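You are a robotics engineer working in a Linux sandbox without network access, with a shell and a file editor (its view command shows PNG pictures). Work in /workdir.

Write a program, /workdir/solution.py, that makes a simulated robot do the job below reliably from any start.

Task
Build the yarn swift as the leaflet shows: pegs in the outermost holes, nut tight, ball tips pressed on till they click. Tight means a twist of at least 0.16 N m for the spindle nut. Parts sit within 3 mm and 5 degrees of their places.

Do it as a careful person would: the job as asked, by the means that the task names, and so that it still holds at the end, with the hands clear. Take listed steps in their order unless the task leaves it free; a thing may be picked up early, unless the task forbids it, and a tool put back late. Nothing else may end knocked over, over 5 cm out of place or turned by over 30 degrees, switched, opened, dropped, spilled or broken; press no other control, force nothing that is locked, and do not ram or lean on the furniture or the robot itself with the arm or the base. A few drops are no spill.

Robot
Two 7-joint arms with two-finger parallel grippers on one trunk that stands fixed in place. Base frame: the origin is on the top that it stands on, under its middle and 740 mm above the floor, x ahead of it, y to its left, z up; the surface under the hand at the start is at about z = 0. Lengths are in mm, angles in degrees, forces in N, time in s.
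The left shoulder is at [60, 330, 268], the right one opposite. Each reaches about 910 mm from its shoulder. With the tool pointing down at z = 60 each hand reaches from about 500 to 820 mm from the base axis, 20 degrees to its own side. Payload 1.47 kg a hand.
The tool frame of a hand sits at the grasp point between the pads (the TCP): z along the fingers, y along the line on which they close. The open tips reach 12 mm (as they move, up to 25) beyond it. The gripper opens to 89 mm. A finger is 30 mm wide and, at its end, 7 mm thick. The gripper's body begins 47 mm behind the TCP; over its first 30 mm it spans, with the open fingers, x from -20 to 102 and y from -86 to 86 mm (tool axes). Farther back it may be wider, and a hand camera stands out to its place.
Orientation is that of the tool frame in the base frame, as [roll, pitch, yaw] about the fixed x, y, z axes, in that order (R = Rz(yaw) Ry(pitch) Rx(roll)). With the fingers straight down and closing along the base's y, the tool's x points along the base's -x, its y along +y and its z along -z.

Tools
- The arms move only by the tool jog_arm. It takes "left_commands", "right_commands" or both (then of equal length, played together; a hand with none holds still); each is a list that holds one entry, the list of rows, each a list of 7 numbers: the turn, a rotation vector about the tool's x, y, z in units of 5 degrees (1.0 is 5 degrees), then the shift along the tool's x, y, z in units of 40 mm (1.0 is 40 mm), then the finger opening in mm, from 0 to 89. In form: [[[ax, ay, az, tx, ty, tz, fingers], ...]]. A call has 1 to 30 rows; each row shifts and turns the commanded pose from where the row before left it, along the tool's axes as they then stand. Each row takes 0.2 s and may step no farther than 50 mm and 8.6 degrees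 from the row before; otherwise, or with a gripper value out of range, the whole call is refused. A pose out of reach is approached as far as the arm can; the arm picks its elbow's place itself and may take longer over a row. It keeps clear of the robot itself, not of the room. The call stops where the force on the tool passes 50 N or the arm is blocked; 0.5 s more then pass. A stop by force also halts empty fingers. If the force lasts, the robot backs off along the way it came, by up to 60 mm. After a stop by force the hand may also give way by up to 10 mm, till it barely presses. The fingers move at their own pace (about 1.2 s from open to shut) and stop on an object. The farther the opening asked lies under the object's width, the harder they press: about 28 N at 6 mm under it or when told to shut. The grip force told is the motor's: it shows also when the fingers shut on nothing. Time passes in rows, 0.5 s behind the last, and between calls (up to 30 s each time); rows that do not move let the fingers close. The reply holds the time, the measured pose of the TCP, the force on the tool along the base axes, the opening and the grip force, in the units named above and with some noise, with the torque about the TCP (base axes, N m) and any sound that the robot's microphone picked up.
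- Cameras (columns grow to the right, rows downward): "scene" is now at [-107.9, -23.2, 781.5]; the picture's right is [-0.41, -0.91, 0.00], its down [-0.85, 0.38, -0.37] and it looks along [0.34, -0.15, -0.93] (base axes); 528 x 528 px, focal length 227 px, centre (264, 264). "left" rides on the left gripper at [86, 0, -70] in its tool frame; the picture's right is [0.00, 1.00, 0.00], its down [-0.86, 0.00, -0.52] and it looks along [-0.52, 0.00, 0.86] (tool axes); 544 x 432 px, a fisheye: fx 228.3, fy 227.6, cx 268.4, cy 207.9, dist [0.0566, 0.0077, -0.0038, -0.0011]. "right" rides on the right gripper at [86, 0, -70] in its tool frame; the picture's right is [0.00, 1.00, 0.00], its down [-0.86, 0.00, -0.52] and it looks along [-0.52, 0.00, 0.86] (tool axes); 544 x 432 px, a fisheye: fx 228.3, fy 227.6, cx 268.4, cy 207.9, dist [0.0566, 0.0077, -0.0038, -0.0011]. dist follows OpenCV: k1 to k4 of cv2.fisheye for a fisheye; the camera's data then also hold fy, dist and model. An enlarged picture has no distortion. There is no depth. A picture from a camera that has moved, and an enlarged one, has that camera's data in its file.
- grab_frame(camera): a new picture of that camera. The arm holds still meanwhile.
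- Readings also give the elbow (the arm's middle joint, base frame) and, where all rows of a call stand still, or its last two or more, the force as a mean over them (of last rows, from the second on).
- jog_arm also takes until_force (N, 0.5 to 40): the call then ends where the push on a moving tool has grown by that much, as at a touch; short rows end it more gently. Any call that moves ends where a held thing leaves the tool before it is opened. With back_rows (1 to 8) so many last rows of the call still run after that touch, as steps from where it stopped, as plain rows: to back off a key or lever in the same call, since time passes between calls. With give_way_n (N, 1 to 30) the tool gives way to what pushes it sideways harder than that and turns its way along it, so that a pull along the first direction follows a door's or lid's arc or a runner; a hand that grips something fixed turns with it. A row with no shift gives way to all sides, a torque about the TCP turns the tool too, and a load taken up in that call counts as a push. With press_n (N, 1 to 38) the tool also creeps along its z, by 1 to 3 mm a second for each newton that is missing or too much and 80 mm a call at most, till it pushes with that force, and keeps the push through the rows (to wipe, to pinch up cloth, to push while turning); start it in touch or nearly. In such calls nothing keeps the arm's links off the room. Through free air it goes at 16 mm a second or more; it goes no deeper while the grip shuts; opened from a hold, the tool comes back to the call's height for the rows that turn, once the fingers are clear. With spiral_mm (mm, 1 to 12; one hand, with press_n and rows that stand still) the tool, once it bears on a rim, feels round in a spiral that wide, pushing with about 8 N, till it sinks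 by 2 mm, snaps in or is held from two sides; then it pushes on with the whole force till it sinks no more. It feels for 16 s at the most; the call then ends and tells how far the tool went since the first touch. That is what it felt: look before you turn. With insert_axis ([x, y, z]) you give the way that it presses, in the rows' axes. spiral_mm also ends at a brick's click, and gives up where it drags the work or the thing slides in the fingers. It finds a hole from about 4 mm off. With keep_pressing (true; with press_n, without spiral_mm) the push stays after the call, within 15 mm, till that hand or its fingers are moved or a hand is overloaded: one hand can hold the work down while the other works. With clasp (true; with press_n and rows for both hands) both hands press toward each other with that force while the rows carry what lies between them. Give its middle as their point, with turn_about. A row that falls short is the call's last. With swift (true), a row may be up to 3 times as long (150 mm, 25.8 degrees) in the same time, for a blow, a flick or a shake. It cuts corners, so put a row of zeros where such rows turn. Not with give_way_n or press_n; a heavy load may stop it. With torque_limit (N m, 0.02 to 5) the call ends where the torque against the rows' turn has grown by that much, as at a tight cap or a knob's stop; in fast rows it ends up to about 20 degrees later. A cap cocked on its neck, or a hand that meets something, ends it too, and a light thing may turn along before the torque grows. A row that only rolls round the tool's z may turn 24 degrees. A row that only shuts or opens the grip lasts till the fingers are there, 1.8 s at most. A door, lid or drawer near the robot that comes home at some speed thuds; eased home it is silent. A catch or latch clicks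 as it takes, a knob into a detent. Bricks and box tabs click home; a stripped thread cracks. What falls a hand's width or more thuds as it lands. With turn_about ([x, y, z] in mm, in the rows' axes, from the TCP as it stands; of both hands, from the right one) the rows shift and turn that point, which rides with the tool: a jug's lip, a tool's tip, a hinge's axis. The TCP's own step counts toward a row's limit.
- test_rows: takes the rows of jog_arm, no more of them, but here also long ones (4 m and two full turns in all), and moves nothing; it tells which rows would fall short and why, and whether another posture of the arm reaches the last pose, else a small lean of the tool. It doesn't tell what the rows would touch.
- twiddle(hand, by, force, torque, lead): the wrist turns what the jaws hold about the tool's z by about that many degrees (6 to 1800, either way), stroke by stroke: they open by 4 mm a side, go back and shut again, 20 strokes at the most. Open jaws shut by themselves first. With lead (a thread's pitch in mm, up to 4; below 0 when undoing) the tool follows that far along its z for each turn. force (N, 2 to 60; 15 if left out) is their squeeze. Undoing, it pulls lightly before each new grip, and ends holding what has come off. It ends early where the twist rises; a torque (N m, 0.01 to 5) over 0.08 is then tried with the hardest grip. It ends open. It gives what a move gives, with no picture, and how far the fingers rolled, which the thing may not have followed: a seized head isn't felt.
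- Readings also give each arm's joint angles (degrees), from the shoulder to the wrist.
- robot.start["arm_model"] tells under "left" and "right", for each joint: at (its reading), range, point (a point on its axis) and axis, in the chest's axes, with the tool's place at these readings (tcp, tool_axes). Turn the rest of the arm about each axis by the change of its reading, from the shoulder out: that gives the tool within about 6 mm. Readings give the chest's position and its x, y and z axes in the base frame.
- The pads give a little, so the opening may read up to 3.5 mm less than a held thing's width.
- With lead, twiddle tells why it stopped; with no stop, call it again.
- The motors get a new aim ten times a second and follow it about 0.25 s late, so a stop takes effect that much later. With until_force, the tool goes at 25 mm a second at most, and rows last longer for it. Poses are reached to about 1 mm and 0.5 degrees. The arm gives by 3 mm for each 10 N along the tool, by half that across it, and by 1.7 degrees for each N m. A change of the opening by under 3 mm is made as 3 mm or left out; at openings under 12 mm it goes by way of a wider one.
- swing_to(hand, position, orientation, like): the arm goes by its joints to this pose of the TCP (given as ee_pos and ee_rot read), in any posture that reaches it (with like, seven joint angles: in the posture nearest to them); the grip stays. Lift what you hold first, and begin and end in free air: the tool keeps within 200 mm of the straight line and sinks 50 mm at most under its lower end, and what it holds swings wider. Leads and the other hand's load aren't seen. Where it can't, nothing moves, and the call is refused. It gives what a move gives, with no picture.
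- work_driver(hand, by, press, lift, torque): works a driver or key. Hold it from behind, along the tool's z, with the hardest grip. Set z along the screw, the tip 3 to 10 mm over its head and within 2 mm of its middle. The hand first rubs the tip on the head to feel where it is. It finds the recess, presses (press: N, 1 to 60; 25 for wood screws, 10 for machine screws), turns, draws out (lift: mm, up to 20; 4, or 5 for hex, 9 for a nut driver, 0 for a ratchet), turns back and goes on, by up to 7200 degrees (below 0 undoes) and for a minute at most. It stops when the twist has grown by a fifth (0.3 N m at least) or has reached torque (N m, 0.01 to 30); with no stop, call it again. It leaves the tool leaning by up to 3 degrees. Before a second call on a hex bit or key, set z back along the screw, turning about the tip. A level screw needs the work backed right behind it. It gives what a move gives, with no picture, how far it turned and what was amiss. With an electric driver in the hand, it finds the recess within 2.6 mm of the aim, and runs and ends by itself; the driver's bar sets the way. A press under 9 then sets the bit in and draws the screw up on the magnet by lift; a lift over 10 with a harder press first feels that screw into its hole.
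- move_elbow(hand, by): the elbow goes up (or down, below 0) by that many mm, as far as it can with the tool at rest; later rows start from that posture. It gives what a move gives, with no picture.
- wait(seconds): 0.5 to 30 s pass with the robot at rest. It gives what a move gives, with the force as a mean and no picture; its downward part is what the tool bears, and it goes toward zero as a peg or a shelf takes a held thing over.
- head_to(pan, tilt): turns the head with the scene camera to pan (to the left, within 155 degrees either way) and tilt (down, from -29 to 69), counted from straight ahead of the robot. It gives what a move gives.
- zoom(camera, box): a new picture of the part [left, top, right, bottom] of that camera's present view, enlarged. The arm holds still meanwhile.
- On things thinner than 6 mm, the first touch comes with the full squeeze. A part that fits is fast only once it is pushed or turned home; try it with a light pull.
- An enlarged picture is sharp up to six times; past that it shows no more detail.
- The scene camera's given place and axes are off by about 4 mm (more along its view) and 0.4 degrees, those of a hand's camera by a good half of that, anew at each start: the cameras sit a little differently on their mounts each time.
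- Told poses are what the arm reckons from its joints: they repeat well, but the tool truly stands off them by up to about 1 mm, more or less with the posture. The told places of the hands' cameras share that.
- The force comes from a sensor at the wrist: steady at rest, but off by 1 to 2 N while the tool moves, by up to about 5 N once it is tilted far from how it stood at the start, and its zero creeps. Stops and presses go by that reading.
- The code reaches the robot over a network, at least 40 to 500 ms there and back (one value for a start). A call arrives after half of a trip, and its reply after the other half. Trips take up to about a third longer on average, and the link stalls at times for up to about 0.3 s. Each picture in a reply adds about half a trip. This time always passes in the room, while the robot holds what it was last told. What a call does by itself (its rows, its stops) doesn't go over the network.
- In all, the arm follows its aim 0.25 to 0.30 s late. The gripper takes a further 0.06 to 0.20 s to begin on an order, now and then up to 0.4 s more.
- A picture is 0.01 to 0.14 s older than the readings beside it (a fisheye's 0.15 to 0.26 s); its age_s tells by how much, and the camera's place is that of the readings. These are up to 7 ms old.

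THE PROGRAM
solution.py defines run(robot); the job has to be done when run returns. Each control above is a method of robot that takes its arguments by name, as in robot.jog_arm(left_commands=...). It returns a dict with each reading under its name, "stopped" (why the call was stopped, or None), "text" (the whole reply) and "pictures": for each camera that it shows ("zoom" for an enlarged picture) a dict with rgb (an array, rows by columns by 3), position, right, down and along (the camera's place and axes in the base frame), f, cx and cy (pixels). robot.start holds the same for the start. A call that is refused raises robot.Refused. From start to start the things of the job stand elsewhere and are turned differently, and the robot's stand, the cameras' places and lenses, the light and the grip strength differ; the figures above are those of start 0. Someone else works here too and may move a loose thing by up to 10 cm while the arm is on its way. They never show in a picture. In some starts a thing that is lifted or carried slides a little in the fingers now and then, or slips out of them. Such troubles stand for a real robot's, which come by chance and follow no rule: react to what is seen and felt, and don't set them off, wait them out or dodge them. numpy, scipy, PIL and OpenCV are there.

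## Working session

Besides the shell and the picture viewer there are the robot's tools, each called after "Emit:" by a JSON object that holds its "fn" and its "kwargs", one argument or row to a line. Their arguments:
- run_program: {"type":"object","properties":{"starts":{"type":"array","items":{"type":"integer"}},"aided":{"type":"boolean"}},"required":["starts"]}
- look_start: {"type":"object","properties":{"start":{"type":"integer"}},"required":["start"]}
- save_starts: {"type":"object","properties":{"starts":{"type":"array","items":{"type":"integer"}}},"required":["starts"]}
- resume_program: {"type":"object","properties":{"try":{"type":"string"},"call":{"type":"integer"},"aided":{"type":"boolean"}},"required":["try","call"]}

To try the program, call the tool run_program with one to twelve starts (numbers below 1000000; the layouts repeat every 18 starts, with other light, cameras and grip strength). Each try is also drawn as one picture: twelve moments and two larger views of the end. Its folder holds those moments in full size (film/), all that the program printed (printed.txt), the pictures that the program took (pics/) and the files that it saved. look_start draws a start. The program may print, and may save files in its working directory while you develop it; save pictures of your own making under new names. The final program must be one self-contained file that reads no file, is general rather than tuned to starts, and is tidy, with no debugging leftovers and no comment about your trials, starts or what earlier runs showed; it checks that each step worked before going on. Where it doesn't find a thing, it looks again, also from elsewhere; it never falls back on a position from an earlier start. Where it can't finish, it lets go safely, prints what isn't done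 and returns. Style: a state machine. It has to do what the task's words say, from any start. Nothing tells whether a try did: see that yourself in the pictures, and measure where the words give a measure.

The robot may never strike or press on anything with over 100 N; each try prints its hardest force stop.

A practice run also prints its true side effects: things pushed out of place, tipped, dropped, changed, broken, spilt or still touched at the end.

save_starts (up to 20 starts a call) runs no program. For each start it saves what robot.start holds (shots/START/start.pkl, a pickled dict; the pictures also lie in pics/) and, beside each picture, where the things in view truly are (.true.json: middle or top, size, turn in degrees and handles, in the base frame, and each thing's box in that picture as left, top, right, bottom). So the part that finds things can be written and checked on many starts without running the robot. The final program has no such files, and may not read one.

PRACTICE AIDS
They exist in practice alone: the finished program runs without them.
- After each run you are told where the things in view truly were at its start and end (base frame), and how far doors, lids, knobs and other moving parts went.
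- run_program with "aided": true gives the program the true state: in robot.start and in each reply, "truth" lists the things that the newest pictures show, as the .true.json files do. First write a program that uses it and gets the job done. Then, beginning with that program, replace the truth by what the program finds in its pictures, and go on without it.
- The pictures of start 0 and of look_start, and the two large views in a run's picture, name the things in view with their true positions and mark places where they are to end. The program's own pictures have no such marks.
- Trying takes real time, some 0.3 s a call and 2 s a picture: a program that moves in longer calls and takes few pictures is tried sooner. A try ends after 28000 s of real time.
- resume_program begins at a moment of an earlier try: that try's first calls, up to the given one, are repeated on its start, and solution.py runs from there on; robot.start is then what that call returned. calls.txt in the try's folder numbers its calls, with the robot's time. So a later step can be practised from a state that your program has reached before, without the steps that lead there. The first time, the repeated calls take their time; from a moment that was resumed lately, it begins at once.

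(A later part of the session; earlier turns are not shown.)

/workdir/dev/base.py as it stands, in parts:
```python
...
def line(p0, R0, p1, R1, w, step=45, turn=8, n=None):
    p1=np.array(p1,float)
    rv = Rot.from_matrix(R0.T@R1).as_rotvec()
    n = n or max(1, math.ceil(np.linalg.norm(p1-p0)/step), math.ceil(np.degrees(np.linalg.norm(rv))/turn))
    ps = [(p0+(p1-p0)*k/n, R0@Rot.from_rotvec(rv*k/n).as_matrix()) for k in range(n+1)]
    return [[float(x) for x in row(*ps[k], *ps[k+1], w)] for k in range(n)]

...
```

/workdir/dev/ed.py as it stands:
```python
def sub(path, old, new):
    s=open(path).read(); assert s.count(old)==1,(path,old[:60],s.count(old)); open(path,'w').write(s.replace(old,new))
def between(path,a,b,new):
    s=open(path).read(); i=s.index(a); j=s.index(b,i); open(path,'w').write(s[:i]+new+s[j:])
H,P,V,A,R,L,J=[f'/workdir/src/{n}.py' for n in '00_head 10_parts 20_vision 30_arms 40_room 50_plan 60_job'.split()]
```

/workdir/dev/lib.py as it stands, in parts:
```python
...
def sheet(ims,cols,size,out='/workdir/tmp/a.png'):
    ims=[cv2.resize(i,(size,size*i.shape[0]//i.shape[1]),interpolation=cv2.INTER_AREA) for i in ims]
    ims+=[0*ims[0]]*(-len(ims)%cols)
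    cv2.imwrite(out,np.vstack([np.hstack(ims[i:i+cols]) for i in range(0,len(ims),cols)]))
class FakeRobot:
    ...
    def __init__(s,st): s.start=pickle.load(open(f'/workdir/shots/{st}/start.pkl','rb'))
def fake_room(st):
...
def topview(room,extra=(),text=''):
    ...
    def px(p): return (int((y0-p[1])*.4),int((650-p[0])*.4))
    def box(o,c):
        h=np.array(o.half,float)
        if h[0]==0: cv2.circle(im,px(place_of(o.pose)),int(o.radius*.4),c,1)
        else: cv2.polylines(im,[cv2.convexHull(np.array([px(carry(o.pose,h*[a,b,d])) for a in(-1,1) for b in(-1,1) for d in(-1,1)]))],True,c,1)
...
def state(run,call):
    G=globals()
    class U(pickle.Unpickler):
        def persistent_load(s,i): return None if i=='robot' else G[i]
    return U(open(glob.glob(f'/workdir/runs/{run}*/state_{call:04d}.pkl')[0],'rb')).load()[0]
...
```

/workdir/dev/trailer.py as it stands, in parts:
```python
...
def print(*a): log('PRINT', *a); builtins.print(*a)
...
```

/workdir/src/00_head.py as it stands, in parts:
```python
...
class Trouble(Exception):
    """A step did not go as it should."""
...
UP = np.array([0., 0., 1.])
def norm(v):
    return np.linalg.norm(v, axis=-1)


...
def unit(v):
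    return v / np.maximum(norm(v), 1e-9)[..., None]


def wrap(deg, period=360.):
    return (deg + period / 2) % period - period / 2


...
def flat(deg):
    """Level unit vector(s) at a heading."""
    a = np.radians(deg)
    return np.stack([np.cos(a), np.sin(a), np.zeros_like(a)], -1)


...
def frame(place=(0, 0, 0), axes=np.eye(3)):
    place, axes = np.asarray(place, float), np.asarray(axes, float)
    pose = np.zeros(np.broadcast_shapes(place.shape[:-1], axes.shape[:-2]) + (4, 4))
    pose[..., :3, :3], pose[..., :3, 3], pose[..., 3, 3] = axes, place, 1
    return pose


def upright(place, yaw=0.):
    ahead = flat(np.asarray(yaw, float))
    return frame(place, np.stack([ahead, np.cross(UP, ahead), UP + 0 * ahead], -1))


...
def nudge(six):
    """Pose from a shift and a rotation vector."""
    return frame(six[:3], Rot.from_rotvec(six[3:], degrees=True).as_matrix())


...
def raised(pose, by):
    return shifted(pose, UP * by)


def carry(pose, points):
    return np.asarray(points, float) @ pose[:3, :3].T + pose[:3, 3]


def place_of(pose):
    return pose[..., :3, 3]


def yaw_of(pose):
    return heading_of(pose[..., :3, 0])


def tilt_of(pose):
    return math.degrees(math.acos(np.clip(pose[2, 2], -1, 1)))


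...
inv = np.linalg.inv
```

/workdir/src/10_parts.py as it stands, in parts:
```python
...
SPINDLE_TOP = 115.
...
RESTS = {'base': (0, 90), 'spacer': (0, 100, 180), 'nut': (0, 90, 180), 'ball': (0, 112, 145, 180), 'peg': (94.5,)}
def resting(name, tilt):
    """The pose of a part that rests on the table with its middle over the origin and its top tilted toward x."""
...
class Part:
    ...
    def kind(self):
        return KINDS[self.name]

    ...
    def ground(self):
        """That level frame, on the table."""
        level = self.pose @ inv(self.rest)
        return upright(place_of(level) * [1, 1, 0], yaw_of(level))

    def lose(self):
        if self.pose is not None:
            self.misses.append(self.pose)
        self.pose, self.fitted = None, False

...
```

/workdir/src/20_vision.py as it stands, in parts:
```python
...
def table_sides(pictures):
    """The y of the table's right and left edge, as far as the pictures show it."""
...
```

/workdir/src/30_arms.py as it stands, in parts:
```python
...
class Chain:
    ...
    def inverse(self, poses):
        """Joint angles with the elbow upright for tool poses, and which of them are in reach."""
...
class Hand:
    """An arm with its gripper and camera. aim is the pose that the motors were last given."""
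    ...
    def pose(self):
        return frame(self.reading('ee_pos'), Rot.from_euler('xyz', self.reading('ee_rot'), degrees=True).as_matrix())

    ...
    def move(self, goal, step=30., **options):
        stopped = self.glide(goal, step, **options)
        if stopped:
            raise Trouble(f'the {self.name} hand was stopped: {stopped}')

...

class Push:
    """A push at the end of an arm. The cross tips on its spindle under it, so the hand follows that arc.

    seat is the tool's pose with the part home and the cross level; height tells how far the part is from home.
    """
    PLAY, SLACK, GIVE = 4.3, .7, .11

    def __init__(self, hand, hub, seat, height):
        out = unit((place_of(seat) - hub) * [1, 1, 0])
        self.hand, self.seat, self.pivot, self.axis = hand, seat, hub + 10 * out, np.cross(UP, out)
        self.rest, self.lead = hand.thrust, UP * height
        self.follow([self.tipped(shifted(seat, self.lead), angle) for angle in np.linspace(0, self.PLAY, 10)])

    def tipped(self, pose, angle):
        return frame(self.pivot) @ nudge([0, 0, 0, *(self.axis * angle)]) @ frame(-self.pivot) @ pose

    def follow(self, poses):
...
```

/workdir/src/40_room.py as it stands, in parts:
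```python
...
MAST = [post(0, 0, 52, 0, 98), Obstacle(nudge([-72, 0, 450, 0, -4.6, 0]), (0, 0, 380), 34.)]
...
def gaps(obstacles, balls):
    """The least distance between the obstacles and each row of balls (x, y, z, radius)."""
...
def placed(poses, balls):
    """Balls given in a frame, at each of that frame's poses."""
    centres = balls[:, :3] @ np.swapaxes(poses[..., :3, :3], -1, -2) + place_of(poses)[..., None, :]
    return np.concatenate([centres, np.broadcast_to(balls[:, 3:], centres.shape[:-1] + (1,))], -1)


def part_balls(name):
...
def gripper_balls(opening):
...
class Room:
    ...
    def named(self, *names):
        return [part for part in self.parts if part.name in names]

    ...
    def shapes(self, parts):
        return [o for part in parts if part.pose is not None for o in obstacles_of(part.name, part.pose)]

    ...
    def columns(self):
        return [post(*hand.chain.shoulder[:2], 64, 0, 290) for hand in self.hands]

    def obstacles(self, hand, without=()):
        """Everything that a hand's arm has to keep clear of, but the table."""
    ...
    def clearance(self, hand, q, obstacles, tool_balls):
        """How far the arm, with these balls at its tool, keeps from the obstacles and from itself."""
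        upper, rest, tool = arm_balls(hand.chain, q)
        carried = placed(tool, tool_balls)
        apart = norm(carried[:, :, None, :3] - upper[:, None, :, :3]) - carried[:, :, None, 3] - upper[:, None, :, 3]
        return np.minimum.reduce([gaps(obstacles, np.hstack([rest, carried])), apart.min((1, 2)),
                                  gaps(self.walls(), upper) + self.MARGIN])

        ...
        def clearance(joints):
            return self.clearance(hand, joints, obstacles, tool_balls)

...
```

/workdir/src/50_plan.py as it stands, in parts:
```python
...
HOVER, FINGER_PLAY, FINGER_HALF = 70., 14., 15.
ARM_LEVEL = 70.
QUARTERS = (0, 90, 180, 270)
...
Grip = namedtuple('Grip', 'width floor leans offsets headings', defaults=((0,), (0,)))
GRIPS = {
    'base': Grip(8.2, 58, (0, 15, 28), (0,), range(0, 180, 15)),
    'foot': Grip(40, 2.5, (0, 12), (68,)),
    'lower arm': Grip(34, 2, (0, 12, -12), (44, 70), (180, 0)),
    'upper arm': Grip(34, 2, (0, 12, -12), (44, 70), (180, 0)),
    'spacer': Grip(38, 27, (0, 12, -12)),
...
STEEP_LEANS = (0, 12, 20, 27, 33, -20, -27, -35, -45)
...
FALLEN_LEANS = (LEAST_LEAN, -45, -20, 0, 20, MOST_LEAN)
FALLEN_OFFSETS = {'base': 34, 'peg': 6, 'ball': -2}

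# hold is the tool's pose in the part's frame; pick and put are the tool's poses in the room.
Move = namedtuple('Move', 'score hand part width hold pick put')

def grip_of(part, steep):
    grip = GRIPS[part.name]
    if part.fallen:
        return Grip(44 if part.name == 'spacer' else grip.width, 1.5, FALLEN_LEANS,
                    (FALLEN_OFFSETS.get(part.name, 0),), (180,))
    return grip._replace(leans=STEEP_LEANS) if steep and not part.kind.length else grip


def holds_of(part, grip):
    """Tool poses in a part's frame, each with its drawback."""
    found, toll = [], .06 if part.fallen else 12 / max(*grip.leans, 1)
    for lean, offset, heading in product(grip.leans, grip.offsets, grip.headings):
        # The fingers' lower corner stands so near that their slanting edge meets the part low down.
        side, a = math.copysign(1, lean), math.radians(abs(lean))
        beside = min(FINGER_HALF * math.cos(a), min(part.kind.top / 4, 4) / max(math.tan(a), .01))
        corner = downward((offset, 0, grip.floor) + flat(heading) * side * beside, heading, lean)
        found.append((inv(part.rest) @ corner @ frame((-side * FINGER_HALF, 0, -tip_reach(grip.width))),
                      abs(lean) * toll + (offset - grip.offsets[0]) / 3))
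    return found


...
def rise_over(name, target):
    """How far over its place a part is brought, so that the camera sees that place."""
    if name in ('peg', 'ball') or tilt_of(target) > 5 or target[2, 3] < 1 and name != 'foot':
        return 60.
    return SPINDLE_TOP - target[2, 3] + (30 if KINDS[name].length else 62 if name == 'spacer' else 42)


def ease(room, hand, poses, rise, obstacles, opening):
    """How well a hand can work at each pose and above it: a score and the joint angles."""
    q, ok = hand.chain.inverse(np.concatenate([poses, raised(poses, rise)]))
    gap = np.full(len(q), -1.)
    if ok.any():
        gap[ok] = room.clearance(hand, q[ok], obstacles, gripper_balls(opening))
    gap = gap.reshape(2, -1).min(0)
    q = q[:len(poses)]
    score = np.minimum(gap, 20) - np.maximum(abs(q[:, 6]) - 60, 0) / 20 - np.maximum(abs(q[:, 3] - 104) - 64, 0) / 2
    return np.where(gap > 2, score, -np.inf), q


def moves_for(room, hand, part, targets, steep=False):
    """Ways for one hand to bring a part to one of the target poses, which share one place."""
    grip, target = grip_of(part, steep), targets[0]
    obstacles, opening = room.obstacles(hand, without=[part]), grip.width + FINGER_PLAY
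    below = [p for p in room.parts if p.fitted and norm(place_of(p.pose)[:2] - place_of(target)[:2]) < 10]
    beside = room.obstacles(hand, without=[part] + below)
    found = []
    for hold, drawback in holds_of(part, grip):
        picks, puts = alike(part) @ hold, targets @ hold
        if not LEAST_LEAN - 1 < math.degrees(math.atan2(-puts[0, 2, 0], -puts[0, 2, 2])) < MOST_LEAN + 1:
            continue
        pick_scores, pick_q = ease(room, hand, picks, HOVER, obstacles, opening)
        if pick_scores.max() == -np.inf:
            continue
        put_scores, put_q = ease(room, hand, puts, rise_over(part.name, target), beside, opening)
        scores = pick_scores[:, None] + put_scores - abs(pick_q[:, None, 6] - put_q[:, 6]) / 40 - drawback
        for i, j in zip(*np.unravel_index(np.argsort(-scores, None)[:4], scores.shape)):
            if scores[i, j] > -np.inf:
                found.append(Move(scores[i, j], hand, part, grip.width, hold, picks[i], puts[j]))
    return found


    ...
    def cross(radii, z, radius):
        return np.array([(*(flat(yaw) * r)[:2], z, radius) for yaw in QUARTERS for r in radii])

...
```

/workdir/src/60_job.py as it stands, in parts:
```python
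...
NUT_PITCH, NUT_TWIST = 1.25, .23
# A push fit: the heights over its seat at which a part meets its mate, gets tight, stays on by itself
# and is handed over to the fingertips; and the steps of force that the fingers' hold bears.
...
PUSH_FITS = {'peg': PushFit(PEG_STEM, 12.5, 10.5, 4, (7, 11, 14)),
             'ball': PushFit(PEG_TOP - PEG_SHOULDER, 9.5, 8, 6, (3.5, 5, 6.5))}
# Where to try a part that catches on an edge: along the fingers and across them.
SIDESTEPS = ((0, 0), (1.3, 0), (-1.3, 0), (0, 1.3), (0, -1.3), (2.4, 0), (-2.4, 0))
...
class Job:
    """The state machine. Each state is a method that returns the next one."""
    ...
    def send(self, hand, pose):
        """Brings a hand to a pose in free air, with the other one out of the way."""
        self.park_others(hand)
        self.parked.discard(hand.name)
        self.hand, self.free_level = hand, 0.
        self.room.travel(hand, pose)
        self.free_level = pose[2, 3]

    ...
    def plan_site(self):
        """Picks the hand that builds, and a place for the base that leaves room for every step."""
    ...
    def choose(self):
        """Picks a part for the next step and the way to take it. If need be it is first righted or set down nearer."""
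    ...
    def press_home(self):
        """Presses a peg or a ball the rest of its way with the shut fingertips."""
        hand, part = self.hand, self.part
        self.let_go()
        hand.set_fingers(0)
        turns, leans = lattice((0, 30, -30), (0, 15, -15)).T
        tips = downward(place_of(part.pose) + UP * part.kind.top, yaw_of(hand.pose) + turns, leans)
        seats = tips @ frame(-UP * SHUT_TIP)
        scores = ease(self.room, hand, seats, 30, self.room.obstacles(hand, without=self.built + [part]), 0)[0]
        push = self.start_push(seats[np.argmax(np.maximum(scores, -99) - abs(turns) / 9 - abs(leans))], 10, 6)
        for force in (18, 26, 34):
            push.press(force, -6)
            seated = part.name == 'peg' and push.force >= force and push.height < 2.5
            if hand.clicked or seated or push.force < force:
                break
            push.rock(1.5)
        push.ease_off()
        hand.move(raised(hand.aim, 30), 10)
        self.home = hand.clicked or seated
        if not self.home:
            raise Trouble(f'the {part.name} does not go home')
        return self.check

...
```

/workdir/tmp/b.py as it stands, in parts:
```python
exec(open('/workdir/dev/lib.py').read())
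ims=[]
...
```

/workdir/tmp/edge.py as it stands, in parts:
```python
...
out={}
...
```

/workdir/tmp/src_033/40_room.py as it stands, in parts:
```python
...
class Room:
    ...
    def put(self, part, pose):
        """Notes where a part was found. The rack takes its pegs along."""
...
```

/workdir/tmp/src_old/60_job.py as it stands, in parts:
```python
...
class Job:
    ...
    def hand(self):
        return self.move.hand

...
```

```bash
cd /workdir && python3 - <<'EOF'
exec(open('dev/lib.py').read())
Move=namedtuple('Move','score hand hold pick put')
for d in sorted(glob.glob('runs/033*')):
    run=os.path.basename(d); out={}
    for f in sorted(glob.glob(d+'/state_*.pkl')):
        try: j=state(run,int(f[-8:-4]))
        except Exception as e: print(run,e); break
        if len(j.built)>5:
            a=j.built[4].pose; ends=place_of(a)+200*flat(yaw_of(a)+np.array(QUARTERS))
            out[len(j.built)]=(wrap(yaw_of(a)-yaw_of(j.site),180),norm((ends-j.worker.chain.shoulder)[:,:2]).min())
    if out: print(run[4:],'D %.0f'%norm((place_of(j.site)-j.worker.chain.shoulder)[:2]),' '.join('%d:%.0f/%.0f'%(k,*v) for k,v in out.items()))
EOF
```

```text
start19 D 219 6:0/144 7:0/145 8:-3/157 9:-2/154 10:-3/155 11:-2/154 12:-2/154 13:-2/154 14:-3/156 15:-3/156 16:-3/156
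start20 D 273 6:0/160 7:0/159 8:-0/157 9:-0/157 10:-0/157 11:-0/156 12:-0/156 13:-1/154
start21 D 238 6:-1/168 7:-1/168
start22 D 214 6:1/152 7:1/153 8:-0/148 9:-0/148 10:0/150 11:-1/146 12:-1/146 13:-0/148 14:-0/148 15:-0/148 16:-0/148
start23 D 223 6:-1/159 7:-1/159 8:-5/151 9:-4/153 10:-5/152 11:-4/154 12:-3/159 13:-3/159 14:-3/159 15:-4/155 16:-4/155
start24 D 212 6:1/156 7:1/157 8:-3/147 9:-2/148
start28 D 286 6:0/142 7:0/142 8:-5/159 9:-5/160 10:-4/155 11:-5/161 12:-6/161 13:-5/158 14:-5/158 15:-5/160 16:-5/160
start29 D 221 6:-1/162 7:-1/162 8:-2/157 9:-3/154 10:-3/154 11:-3/155 12:-2/157 13:-3/154 14:-3/154 15:-3/154 16:-3/154
start30 D 201 6:-0/129 7:-0/129 8:-1/127 9:-1/126 10:1/132
start31 D 225 6:-1/156 7:-1/156 8:0/150
start34 D 235 6:1/168 7:1/168 8:-21/94 9:-20/100
start35 D 276 6:-0/148 7:-0/148 8:-1/149 9:2/140 10:1/144 11:-1/148 12:-1/151 13:2/140 14:-0/147 15:-2/151 16:-2/151
```

```bash
cd /workdir && python3 - <<'EOF'
exec(open('/workdir/dev/ed.py').read())
sub(A,'''class Push:
''','''def tipping(hub, point, angle):
    """How the cross moves when it tips on its spindle, down on the side of a point."""
    out = unit((point - hub) * [1, 1, 0])
    return frame(hub + 10 * out) @ nudge([0, 0, 0, *(np.cross(UP, out) * angle)]) @ frame(-hub - 10 * out)


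class Push:
''')
sub(A,'''        out = unit((place_of(seat) - hub) * [1, 1, 0])
        self.hand, self.seat, self.pivot, self.axis = hand, seat, hub + 10 * out, np.cross(UP, out)
''','''        self.hand, self.hub, self.seat = hand, hub, seat
''')
sub(A,'''        return frame(self.pivot) @ nudge([0, 0, 0, *(self.axis * angle)]) @ frame(-self.pivot) @ pose
''','''        return tipping(self.hub, place_of(self.seat), angle) @ pose
''')
between(L,'def ease(','def moves_for','''def ease(room, hand, stops, obstacles, opening):
    """How well a hand can work at each of some poses: a score and the joint angles.

    stops holds these poses and, alike, the others that it passes on the same errand.
    """
    q, ok = hand.chain.inverse(np.concatenate(stops))
    gap = np.full(len(q), -1.)
    if ok.any():
        gap[ok] = room.clearance(hand, q[ok], obstacles, gripper_balls(opening))
    score = np.minimum(gap, 20) - np.maximum(abs(q[:, 6]) - 60, 0) / 20 - np.maximum(abs(q[:, 3] - 104) - 64, 0) / 2
    return np.where(gap > 2, score, -np.inf).reshape(len(stops), -1).min(0), q[:len(stops[0])]


def stops_for(room, name, puts, target):
    """The tool's poses over a part's place, on it and, where it is pushed on, with the cross tipped."""
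    stops = [puts, raised(puts, rise_over(name, target))]
    if name in PUSH_FITS and target[2, 3] > ARM_LEVEL:
        hub = place_of(room.named('base')[0].pose) + UP * ARM_LEVEL
        stops.append(tipping(hub, place_of(target), PUSH_TILT) @ puts)
    return stops


''')
sub(L,'ease(room, hand, picks, HOVER, obstacles, opening)','ease(room, hand, [picks, raised(picks, HOVER)], obstacles, opening)')
sub(L,'ease(room, hand, puts, rise_over(part.name, target), beside, opening)','ease(room, hand, stops_for(room, part.name, puts, target), beside, opening)')
sub(L,"    if name in ('peg', 'ball') or tilt_of","    if name in PUSH_FITS or tilt_of")
s=open(J).read(); i=s.index('# A push fit:'); j=s.index('# Where to try a part'); blk=s[i:j]; open(J,'w').write(s[:i]+s[j:])
sub(L,'# hold is the tool',blk+'PUSH_TILT = 7.\n\n# hold is the tool')
sub(J,'''        scores = ease(self.room, hand, seats, 30, self.room.obstacles(hand, without=self.built + [part]), 0)[0]
''','''        stops = stops_for(self.room, part.name, seats, part.pose)
        scores = ease(self.room, hand, stops, self.room.obstacles(hand, without=self.built + [part]), 0)[0]
''')
EOF
cat > tmp/dry.py <<'EOF'
# dry.py <-|step|stepF> <seeds> [layouts]: planning only; the part of that step is displaced (F: and falls over)
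exec(open('dev/lib.py').read())
import builtins
def swing(s,goal,joints):
    s.readings[s.name+'_joint angles']=joints; s.readings[s.name+'_ee_pos']=place_of(goal); s.readings[s.name+'_ee_rot']=Rot.from_matrix(goal[:3,:3]).as_euler('xyz',degrees=True); s.aim=goal
Hand.swing=swing
def setw(h,w): h.readings[h.name+'_width']=w; h.opening=w
def dry(st,seed,move=None,fall=False,keep=None):
    rng=np.random.default_rng([seed,st,move or 0])
    room=fake_room(st); job=Job.__new__(Job); Job.__init__(job,room.hands[0].robot); job.hands=room.hands; job.room=room; job.hand=room.hands[0]
    notes=[]; t=time.time(); moved=move is None
    job.plan_site(); tmax=0; worst=99
    while len(job.built)<16:
        t1=time.time()
        try:
            job.choices=0
            job.choose(); tmax=max(tmax,time.time()-t1); h=job.move.hand; p=job.part; worst=min(worst,job.move.score)
            job.send(h,raised(job.move.pick,HOVER)); setw(h,job.move.width+14)
            if not moved and len(job.built)==move:
                moved=True
                for k in range(500):
                    if fall:
                        c=(place_of(p.pose)+(place_of(job.target)-place_of(p.pose))*max(rng.uniform(-.5,1),0))*[1,1,0]
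                        P=upright(c+flat(rng.uniform(0,360))*rng.uniform(0,80),yaw_of(p.pose)+rng.choice([90,-90])+rng.uniform(-30,30) if p.kind.length else rng.uniform(0,360))@resting(p.name,rng.choice([r for r in RESTS[p.name] if r]))
                    else: P=upright(place_of(p.pose)+flat(rng.uniform(0,360))*rng.uniform(40,100),yaw_of(p.pose)+rng.uniform(-15,15))
                    b=placed(P,part_balls(p.name))
                    if gaps(MAST+room.columns()+room.shapes(q for q in room.parts if q is not p),b)>(3 if fall else 12) and b[:,0].min()>0 and b[:,1].min()>room.table_sides[0]+30 and b[:,1].max()<room.table_sides[1]-30:
                        p.lose(); p.pose=P; notes.append(f'moved {p.name} to {place_of(P)[:2].round()} tilt {tilt_of(P):.0f}'); break
                if p.name=='base': job.plan_site()
                continue
            h.load,h.load_pose=p,inv(job.move.hold); setw(h,job.move.width)
            job.send(h,raised(job.move.put,rise_over(p.name,job.target)))
            h.load=None; p.pose=job.move.put@inv(job.move.hold)
            if job.aside and p.name in RESTS: p.pose=p.ground@resting(p.name,min(RESTS[p.name],key=lambda r:abs(r-tilt_of(p.pose))))
            top=job.target[2,3]+p.kind.top; G=raised(job.move.put,max(top,SPINDLE_TOP)+50-job.move.put[2,3]); swing(h,G,h.chain.inverse(G)[0][0])
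            if job.aside:
                notes.append(f'relay {p.name}{len(job.built)} {h.name[0]} {place_of(p.pose)[:2].round()} {tilt_of(p.pose):.0f}')
                if not job.built: job.plan_site()
            else:
                p.pose=job.target; p.fitted=True; job.built.append(p)
                if fall and moved and all(q.fitted for q in room.parts if q.misses): break
            if len(notes)>12: raise Trouble('loop')
        except Trouble as e:
            notes.append(f'FAIL {len(job.built)} {e}')
            if keep is not None: keep.append(topview(room,text=f'{st} {seed} {e}'[:40]))
            break
    print(st,seed,job.worker.name[0],'%.0fs max %.1f worst %.0f'%(time.time()-t,tmax,worst),*notes,sep=' | ',flush=True)
    return job
if __name__=='__main__':
    a=sys.argv[1]; mv=None if a=='-' else int(a.rstrip('F')); keep=[]
    for st in (map(int,sys.argv[3:]) if len(sys.argv)>3 else range(18)):
        for seed in range(int(sys.argv[2])): dry(st,seed,mv,a.endswith('F'),keep)
    if keep: sheet(keep[:12],3,620,f'/workdir/tmp/fail_{a}.png')
EOF
export OMP_NUM_THREADS=1; (python3 tmp/dry.py - 1 > tmp/m1.txt 2>&1 &  python3 tmp/dry.py 8F 2 > tmp/m2.txt 2>&1; wait); cat tmp/m1.txt tmp/m2.txt
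```

```text
0 | 0 | r | 4s max 0.2 worst 28
1 | 0 | l | 5s max 0.3 worst 21 | relay nut7 l [150. 100.] 0
2 | 0 | r | 4s max 0.2 worst 28
3 | 0 | l | 4s max 0.2 worst 10 | relay nut7 l [300. 210.] 0
4 | 0 | r | 6s max 0.6 worst 26
5 | 0 | l | 4s max 0.2 worst 4 | relay nut7 l [300.  10.] 0
6 | 0 | r | 4s max 0.2 worst 26
7 | 0 | r | 4s max 0.3 worst 28
8 | 0 | l | 4s max 0.2 worst 21 | relay nut7 l [210. 100.] 0
9 | 0 | l | 4s max 0.2 worst 27
10 | 0 | l | 5s max 0.9 worst 1 | relay washer6 r [300.  80.] 0
11 | 0 | l | 5s max 0.2 worst 17 | relay washer6 l [120.  30.] 0 | relay nut7 l [120.  30.] 0
12 | 0 | r | 4s max 0.2 worst 11
13 | 0 | l | 13s max 6.6 worst 19 | relay washer6 l [240.  50.] 0 | relay nut7 r [150.  80.] 0
14 | 0 | l | 5s max 0.3 worst 27
15 | 0 | r | 4s max 0.2 worst 28
16 | 0 | r | 4s max 0.2 worst 29
17 | 0 | l | 6s max 0.6 worst 13 | relay washer6 l [210.  40.] 0 | relay nut7 l [210.  40.] 0
0 | 0 | r | 7s max 0.2 worst 28 | moved peg to [ 117. -268.] tilt 94 | FAIL 11 the peg cannot be brought to its place
0 | 1 | r | 7s max 0.2 worst 28 | moved peg to [ 172. -310.] tilt 94 | FAIL 11 the peg cannot be brought to its place
1 | 0 | l | 7s max 0.3 worst 21 | relay nut7 l [150. 100.] 0 | moved peg to [142. 306.] tilt 94 | FAIL 11 the peg cannot be brought to its place
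1 | 1 | l | 8s max 0.3 worst 21 | relay nut7 l [150. 100.] 0 | moved peg to [249.  43.] tilt 94 | FAIL 11 the peg cannot be brought to its place
2 | 0 | r | 6s max 0.2 worst 31 | moved peg to [ 321. -374.] tilt 94 | FAIL 11 the peg cannot be brought to its place
2 | 1 | r | 6s max 0.2 worst 31 | moved peg to [ 250. -414.] tilt 94 | FAIL 11 the peg cannot be brought to its place
3 | 0 | l | 7s max 0.2 worst 10 | relay nut7 l [300. 210.] 0 | moved peg to [118. 260.] tilt 94 | FAIL 11 the peg cannot be brought to its place
3 | 1 | l | 7s max 0.2 worst 10 | relay nut7 l [300. 210.] 0 | moved peg to [194. 192.] tilt 94 | FAIL 11 the peg cannot be brought to its place
4 | 0 | r | 5s max 0.6 worst 3 | moved peg to [ 170. -552.] tilt 94 | relay peg11 r [ 363. -655.] 94
4 | 1 | r | 7s max 0.6 worst 26 | moved peg to [ 184. -450.] tilt 94 | FAIL 11 the peg cannot be brought to its place
5 | 0 | l | 5s max 0.3 worst 4 | relay nut7 l [300.  10.] 0 | moved peg to [276. 159.] tilt 94 | relay peg11 l [513. -15.] 94
5 | 1 | l | 8s max 0.3 worst 4 | relay nut7 l [300.  10.] 0 | moved peg to [338. 560.] tilt 94 | FAIL 11 the peg cannot be brought to its place
6 | 0 | r | 4s max 0.2 worst 16 | moved peg to [ 354. -507.] tilt 94 | relay peg11 r [ 462. -648.] 94
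6 | 1 | r | 8s max 0.3 worst 26 | moved peg to [ 413. -223.] tilt 94 | FAIL 11 the peg cannot be brought to its place
7 | 0 | r | 8s max 0.3 worst 29 | moved peg to [ 336. -136.] tilt 94 | FAIL 11 the peg cannot be brought to its place
7 | 1 | r | 8s max 0.3 worst 29 | moved peg to [ 336. -130.] tilt 94 | FAIL 11 the peg cannot be brought to its place
8 | 0 | l | 5s max 0.3 worst 24 | relay nut7 l [210. 100.] 0 | moved peg to [281. 142.] tilt 94 | relay peg11 l [539. -80.] 94
8 | 1 | l | 4s max 0.3 worst 28 | relay nut7 l [210. 100.] 0 | moved peg to [272. 154.] tilt 94 | relay peg11 l [ 400. -180.] 94
9 | 0 | l | 5s max 0.7 worst 16 | moved peg to [287. 201.] tilt 94 | relay peg11 l [371. 524.] 94
9 | 1 | l | 4s max 0.3 worst 17 | moved peg to [277. 214.] tilt 94 | relay peg11 l [492. -71.] 94
10 | 0 | l | 9s max 1.0 worst 1 | relay washer6 r [300.  80.] 0 | moved peg to [145. 269.] tilt 94 | FAIL 11 the peg cannot be brought to its place
10 | 1 | l | 6s max 1.0 worst 1 | relay washer6 r [300.  80.] 0 | moved peg to [359.  48.] tilt 94 | relay peg11 l [489. 485.] 94
11 | 0 | l | 9s max 0.3 worst 17 | relay washer6 l [120.  30.] 0 | relay nut7 l [120.  30.] 0 | moved peg to [322.  75.] tilt 94 | FAIL 11 the peg cannot be brought to its place
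11 | 1 | l | 5s max 0.3 worst 11 | relay washer6 l [120.  30.] 0 | relay nut7 l [120.  30.] 0 | moved peg to [210. 153.] tilt 94 | relay peg11 l [375. 249.] 94
12 | 0 | r | 7s max 0.2 worst 28 | moved peg to [464. -44.] tilt 94 | FAIL 11 the peg cannot be brought to its place
12 | 1 | r | 4s max 0.2 worst 21 | moved peg to [ 258. -388.] tilt 94 | relay peg11 r [ 332. -298.] 94
13 | 0 | l | 15s max 6.3 worst 27 | relay washer6 l [240.  50.] 0 | relay nut7 r [150.  80.] 0 | moved peg to [336.  48.] tilt 94 | FAIL 11 the peg cannot be brought to its place
13 | 1 | l | 15s max 5.9 worst 27 | relay washer6 l [240.  50.] 0 | relay nut7 r [150.  80.] 0 | moved peg to [113. 204.] tilt 94 | FAIL 11 the peg cannot be brought to its place
14 | 0 | l | 5s max 0.7 worst 12 | moved peg to [321. 253.] tilt 94 | relay peg11 l [550. 547.] 94
14 | 1 | l | 4s max 0.2 worst 18 | moved peg to [329. 130.] tilt 94 | relay peg11 l [400. 182.] 94
15 | 0 | r | 7s max 0.2 worst 28 | moved peg to [  99. -410.] tilt 94 | FAIL 11 the peg cannot be brought to its place
15 | 1 | r | 7s max 0.2 worst 28 | moved peg to [ 168. -216.] tilt 94 | FAIL 11 the peg cannot be brought to its place
16 | 0 | r | 4s max 0.2 worst 20 | moved peg to [ 272. -362.] tilt 94 | relay peg11 r [ 495. -451.] 94
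16 | 1 | r | 7s max 0.2 worst 29 | moved peg to [293. -61.] tilt 94 | FAIL 11 the peg cannot be brought to its place
17 | 0 | l | 6s max 0.5 worst 13 | relay washer6 l [210.  40.] 0 | relay nut7 l [210.  40.] 0 | moved peg to [219.  16.] tilt 94 | relay peg11 l [451. -53.] 94
17 | 1 | l | 9s max 0.5 worst 13 | relay washer6 l [210.  40.] 0 | relay nut7 l [210.  40.] 0 | moved peg to [189. 188.] tilt 94 | FAIL 11 the peg cannot be brought to its place
```

View /workdir/tmp/fail_8F.png

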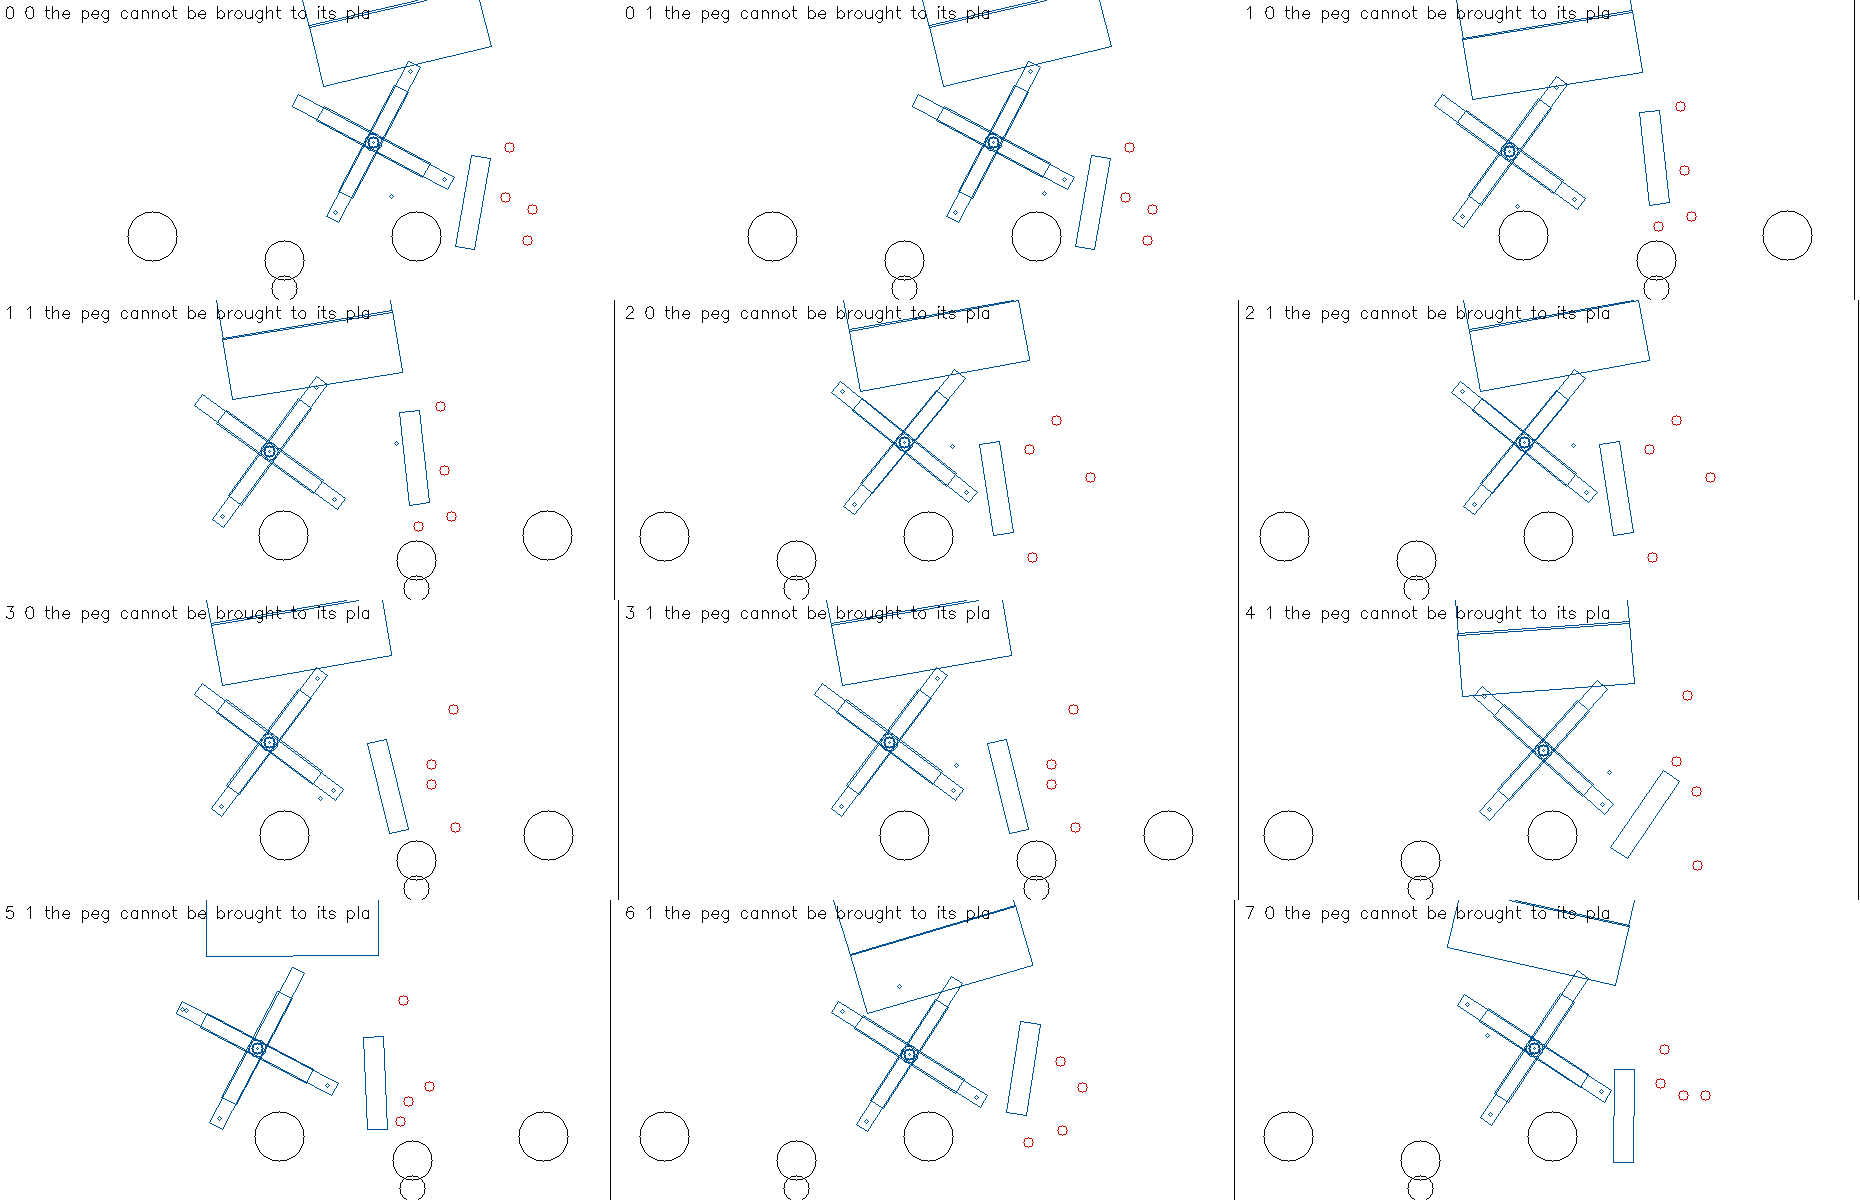

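```bash
cd /workdir && python3 - <<'EOF'
exec(open('/workdir/dev/ed.py').read())
sub(L,"FALLEN_OFFSETS = {'base': 34, 'peg': 6, 'ball': -2}","FALLEN_OFFSETS = {'base': (34, 60), 'peg': (6, -24, 34), 'ball': (-2,)}")
between(L,'def grip_of','def holds_of','''def grip_of(part, steep):
    grip = GRIPS[part.name]
    if part.fallen:
        offsets = FALLEN_OFFSETS.get(part.name, (0,))
        grip = Grip(44 if part.name == 'spacer' else grip.width, 1.5, FALLEN_LEANS, offsets, (180, 0))
        return grip if steep else grip._replace(offsets=offsets[:1], headings=(180,))
    return grip._replace(leans=STEEP_LEANS) if steep and not part.kind.length else grip


''')
sub(L,"(offset - grip.offsets[0]) / 3","abs(offset - grip.offsets[0]) / 3")
sub('/workdir/dev/lib.py',"        if h[0]==0: cv2.circle","        if h[0]==0 and abs(o.pose[2,2])<.5: cv2.line(im,px(carry(o.pose,-h)),px(carry(o.pose,h)),(0,160,0),5)\n        elif h[0]==0: cv2.circle")
EOF
export OMP_NUM_THREADS=1; (python3 tmp/dry.py 0F 2 > tmp/m1.txt 2>&1 &  python3 tmp/dry.py 8F 2 > tmp/m2.txt 2>&1; wait); cat tmp/m1.txt; grep -c FAIL tmp/m2.txt; grep FAIL tmp/m2.txt | cut -c1-40
```

```text
0 | 0 | r | 5s max 0.2 worst 26 | moved base to [ 265. -219.] tilt 90 | relay base0 r [ 263. -132.] 90
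0 | 1 | r | 6s max 0.4 worst 27 | moved base to [ 244. -237.] tilt 90 | relay base0 r [ 298. -279.] 90
1 | 0 | l | 8s max 0.2 worst 34 | moved base to [216. 319.] tilt 90 | FAIL 0 the base cannot be brought to its place
1 | 1 | l | 7s max 0.4 worst 15 | moved base to [279. 259.] tilt 90 | relay base0 l [325. 470.] 90
2 | 0 | r | 7s max 1.5 worst 26 | moved base to [ 174. -250.] tilt 90 | relay base0 r [ 294. -171.] 90
2 | 1 | r | 6s max 0.2 worst 26 | moved base to [ 216. -261.] tilt 90 | relay base0 r [ 265. -200.] 90
3 | 0 | r | 6s max 0.4 worst 25 | moved base to [292. 335.] tilt 90 | relay base0 l [451. -11.] 90 | relay base0 r [ 520. -146.] 90
3 | 1 | r | 6s max 0.5 worst 25 | moved base to [260. 318.] tilt 90 | relay base0 l [451. -11.] 90 | relay base0 r [ 520. -146.] 90
4 | 0 | r | 6s max 0.2 worst 32 | moved base to [ 260. -277.] tilt 90 | FAIL 0 there is no room to build the swift
4 | 1 | r | 6s max 0.2 worst 32 | moved base to [ 270. -363.] tilt 90 | FAIL 0 there is no room to build the swift
5 | 0 | l | 6s max 0.1 worst 29 | moved base to [183. 278.] tilt 90 | FAIL 0 the base cannot be brought to its place
5 | 1 | l | 7s max 0.3 worst 14 | moved base to [189. 320.] tilt 90 | relay base0 l [330. 351.] 90
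6 | 0 | r | 7s max 0.2 worst 26 | moved base to [ 223. -297.] tilt 90 | relay base0 r [ 264. -191.] 90
6 | 1 | r | 6s max 0.4 worst 29 | moved base to [ 251. -343.] tilt 90 | relay base0 r [ 517. -702.] 90 | FAIL 0 there is no room to build the swift
7 | 0 | r | 6s max 0.2 worst 27 | moved base to [ 250. -380.] tilt 90 | relay base0 r [ 300. -319.] 90
7 | 1 | r | 6s max 0.2 worst 26 | moved base to [ 251. -305.] tilt 90 | relay base0 r [ 299. -289.] 90
8 | 0 | l | 7s max 0.3 worst 15 | moved base to [254. 308.] tilt 90 | relay base0 l [357. 440.] 90
8 | 1 | l | 7s max 0.4 worst 26 | moved base to [283. 283.] tilt 90 | relay base0 l [326. 440.] 90
9 | 0 | r | 6s max 0.4 worst 15 | moved base to [255. 317.] tilt 90 | relay base0 l [488. -62.] 90
9 | 1 | l | 7s max 0.3 worst 24 | moved base to [226. 314.] tilt 90 | relay base0 l [327. 421.] 90
10 | 0 | l | 7s max 0.3 worst 22 | moved base to [217. 241.] tilt 90 | relay base0 l [277. 148.] 90
10 | 1 | l | 7s max 0.4 worst 26 | moved base to [276. 229.] tilt 90 | relay base0 l [328. 391.] 90
11 | 0 | l | 6s max 0.2 worst 19 | moved base to [248. 362.] tilt 90 | relay base0 l [299. 371.] 90
11 | 1 | l | 7s max 1.2 worst 26 | moved base to [164. 321.] tilt 90 | relay base0 l [265. 460.] 90
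12 | 0 | r | 6s max 0.2 worst 23 | moved base to [ 230. -245.] tilt 90 | relay base0 r [ 265. -210.] 90
12 | 1 | r | 7s max 0.2 worst 23 | moved base to [ 268. -182.] tilt 90 | relay base0 r [ 265. -210.] 90
13 | 0 | l | 8s max 0.4 worst 26 | moved base to [255. 273.] tilt 90 | relay base0 l [326. 450.] 90
13 | 1 | l | 10s max 0.4 worst 26 | moved base to [279. 234.] tilt 90 | relay base0 l [326. 450.] 90
14 | 0 | l | 6s max 0.3 worst 26 | moved base to [239. 307.] tilt 90 | relay base0 l [297. 420.] 90
14 | 1 | l | 6s max 0.3 worst 26 | moved base to [217. 289.] tilt 90 | relay base0 l [297. 420.] 90
15 | 0 | r | 7s max 0.2 worst 23 | moved base to [ 232. -307.] tilt 90 | relay base0 r [ 296. -230.] 90
15 | 1 | r | 7s max 0.3 worst 26 | moved base to [ 282. -328.] tilt 90 | relay base0 r [ 297. -259.] 90
16 | 0 | r | 7s max 0.2 worst 26 | moved base to [ 203. -254.] tilt 90 | relay base0 r [ 264. -181.] 90
16 | 1 | r | 7s max 0.4 worst 26 | moved base to [ 233. -261.] tilt 90 | relay base0 r [ 264. -181.] 90
17 | 0 | l | 8s max 0.5 worst 26 | moved base to [288. 177.] tilt 90 | relay base0 l [327. 411.] 90
17 | 1 | l | 8s max 0.5 worst 26 | moved base to [263. 258.] tilt 90 | relay base0 l [327. 411.] 90
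17
0 | 1 | r | 11s max 0.2 worst 28 | moved
1 | 0 | l | 10s max 0.4 worst 21 | relay
1 | 1 | l | 12s max 0.3 worst 21 | relay
3 | 0 | l | 11s max 0.2 worst 10 | relay
3 | 1 | l | 13s max 0.2 worst 10 | relay
4 | 1 | r | 11s max 0.6 worst 26 | moved
5 | 1 | l | 10s max 0.2 worst 4 | relay 
6 | 1 | r | 11s max 0.2 worst 26 | moved
7 | 0 | r | 12s max 0.3 worst 29 | moved
7 | 1 | r | 12s max 0.3 worst 29 | moved
11 | 0 | l | 13s max 0.3 worst 17 | rela
12 | 0 | r | 9s max 0.2 worst 28 | moved
13 | 0 | l | 20s max 6.9 worst 27 | rela
13 | 1 | l | 20s max 6.6 worst 27 | rela
15 | 0 | r | 10s max 0.2 worst 28 | move
15 | 1 | r | 13s max 0.2 worst 28 | move
16 | 1 | r | 13s max 0.2 worst 29 | move
```

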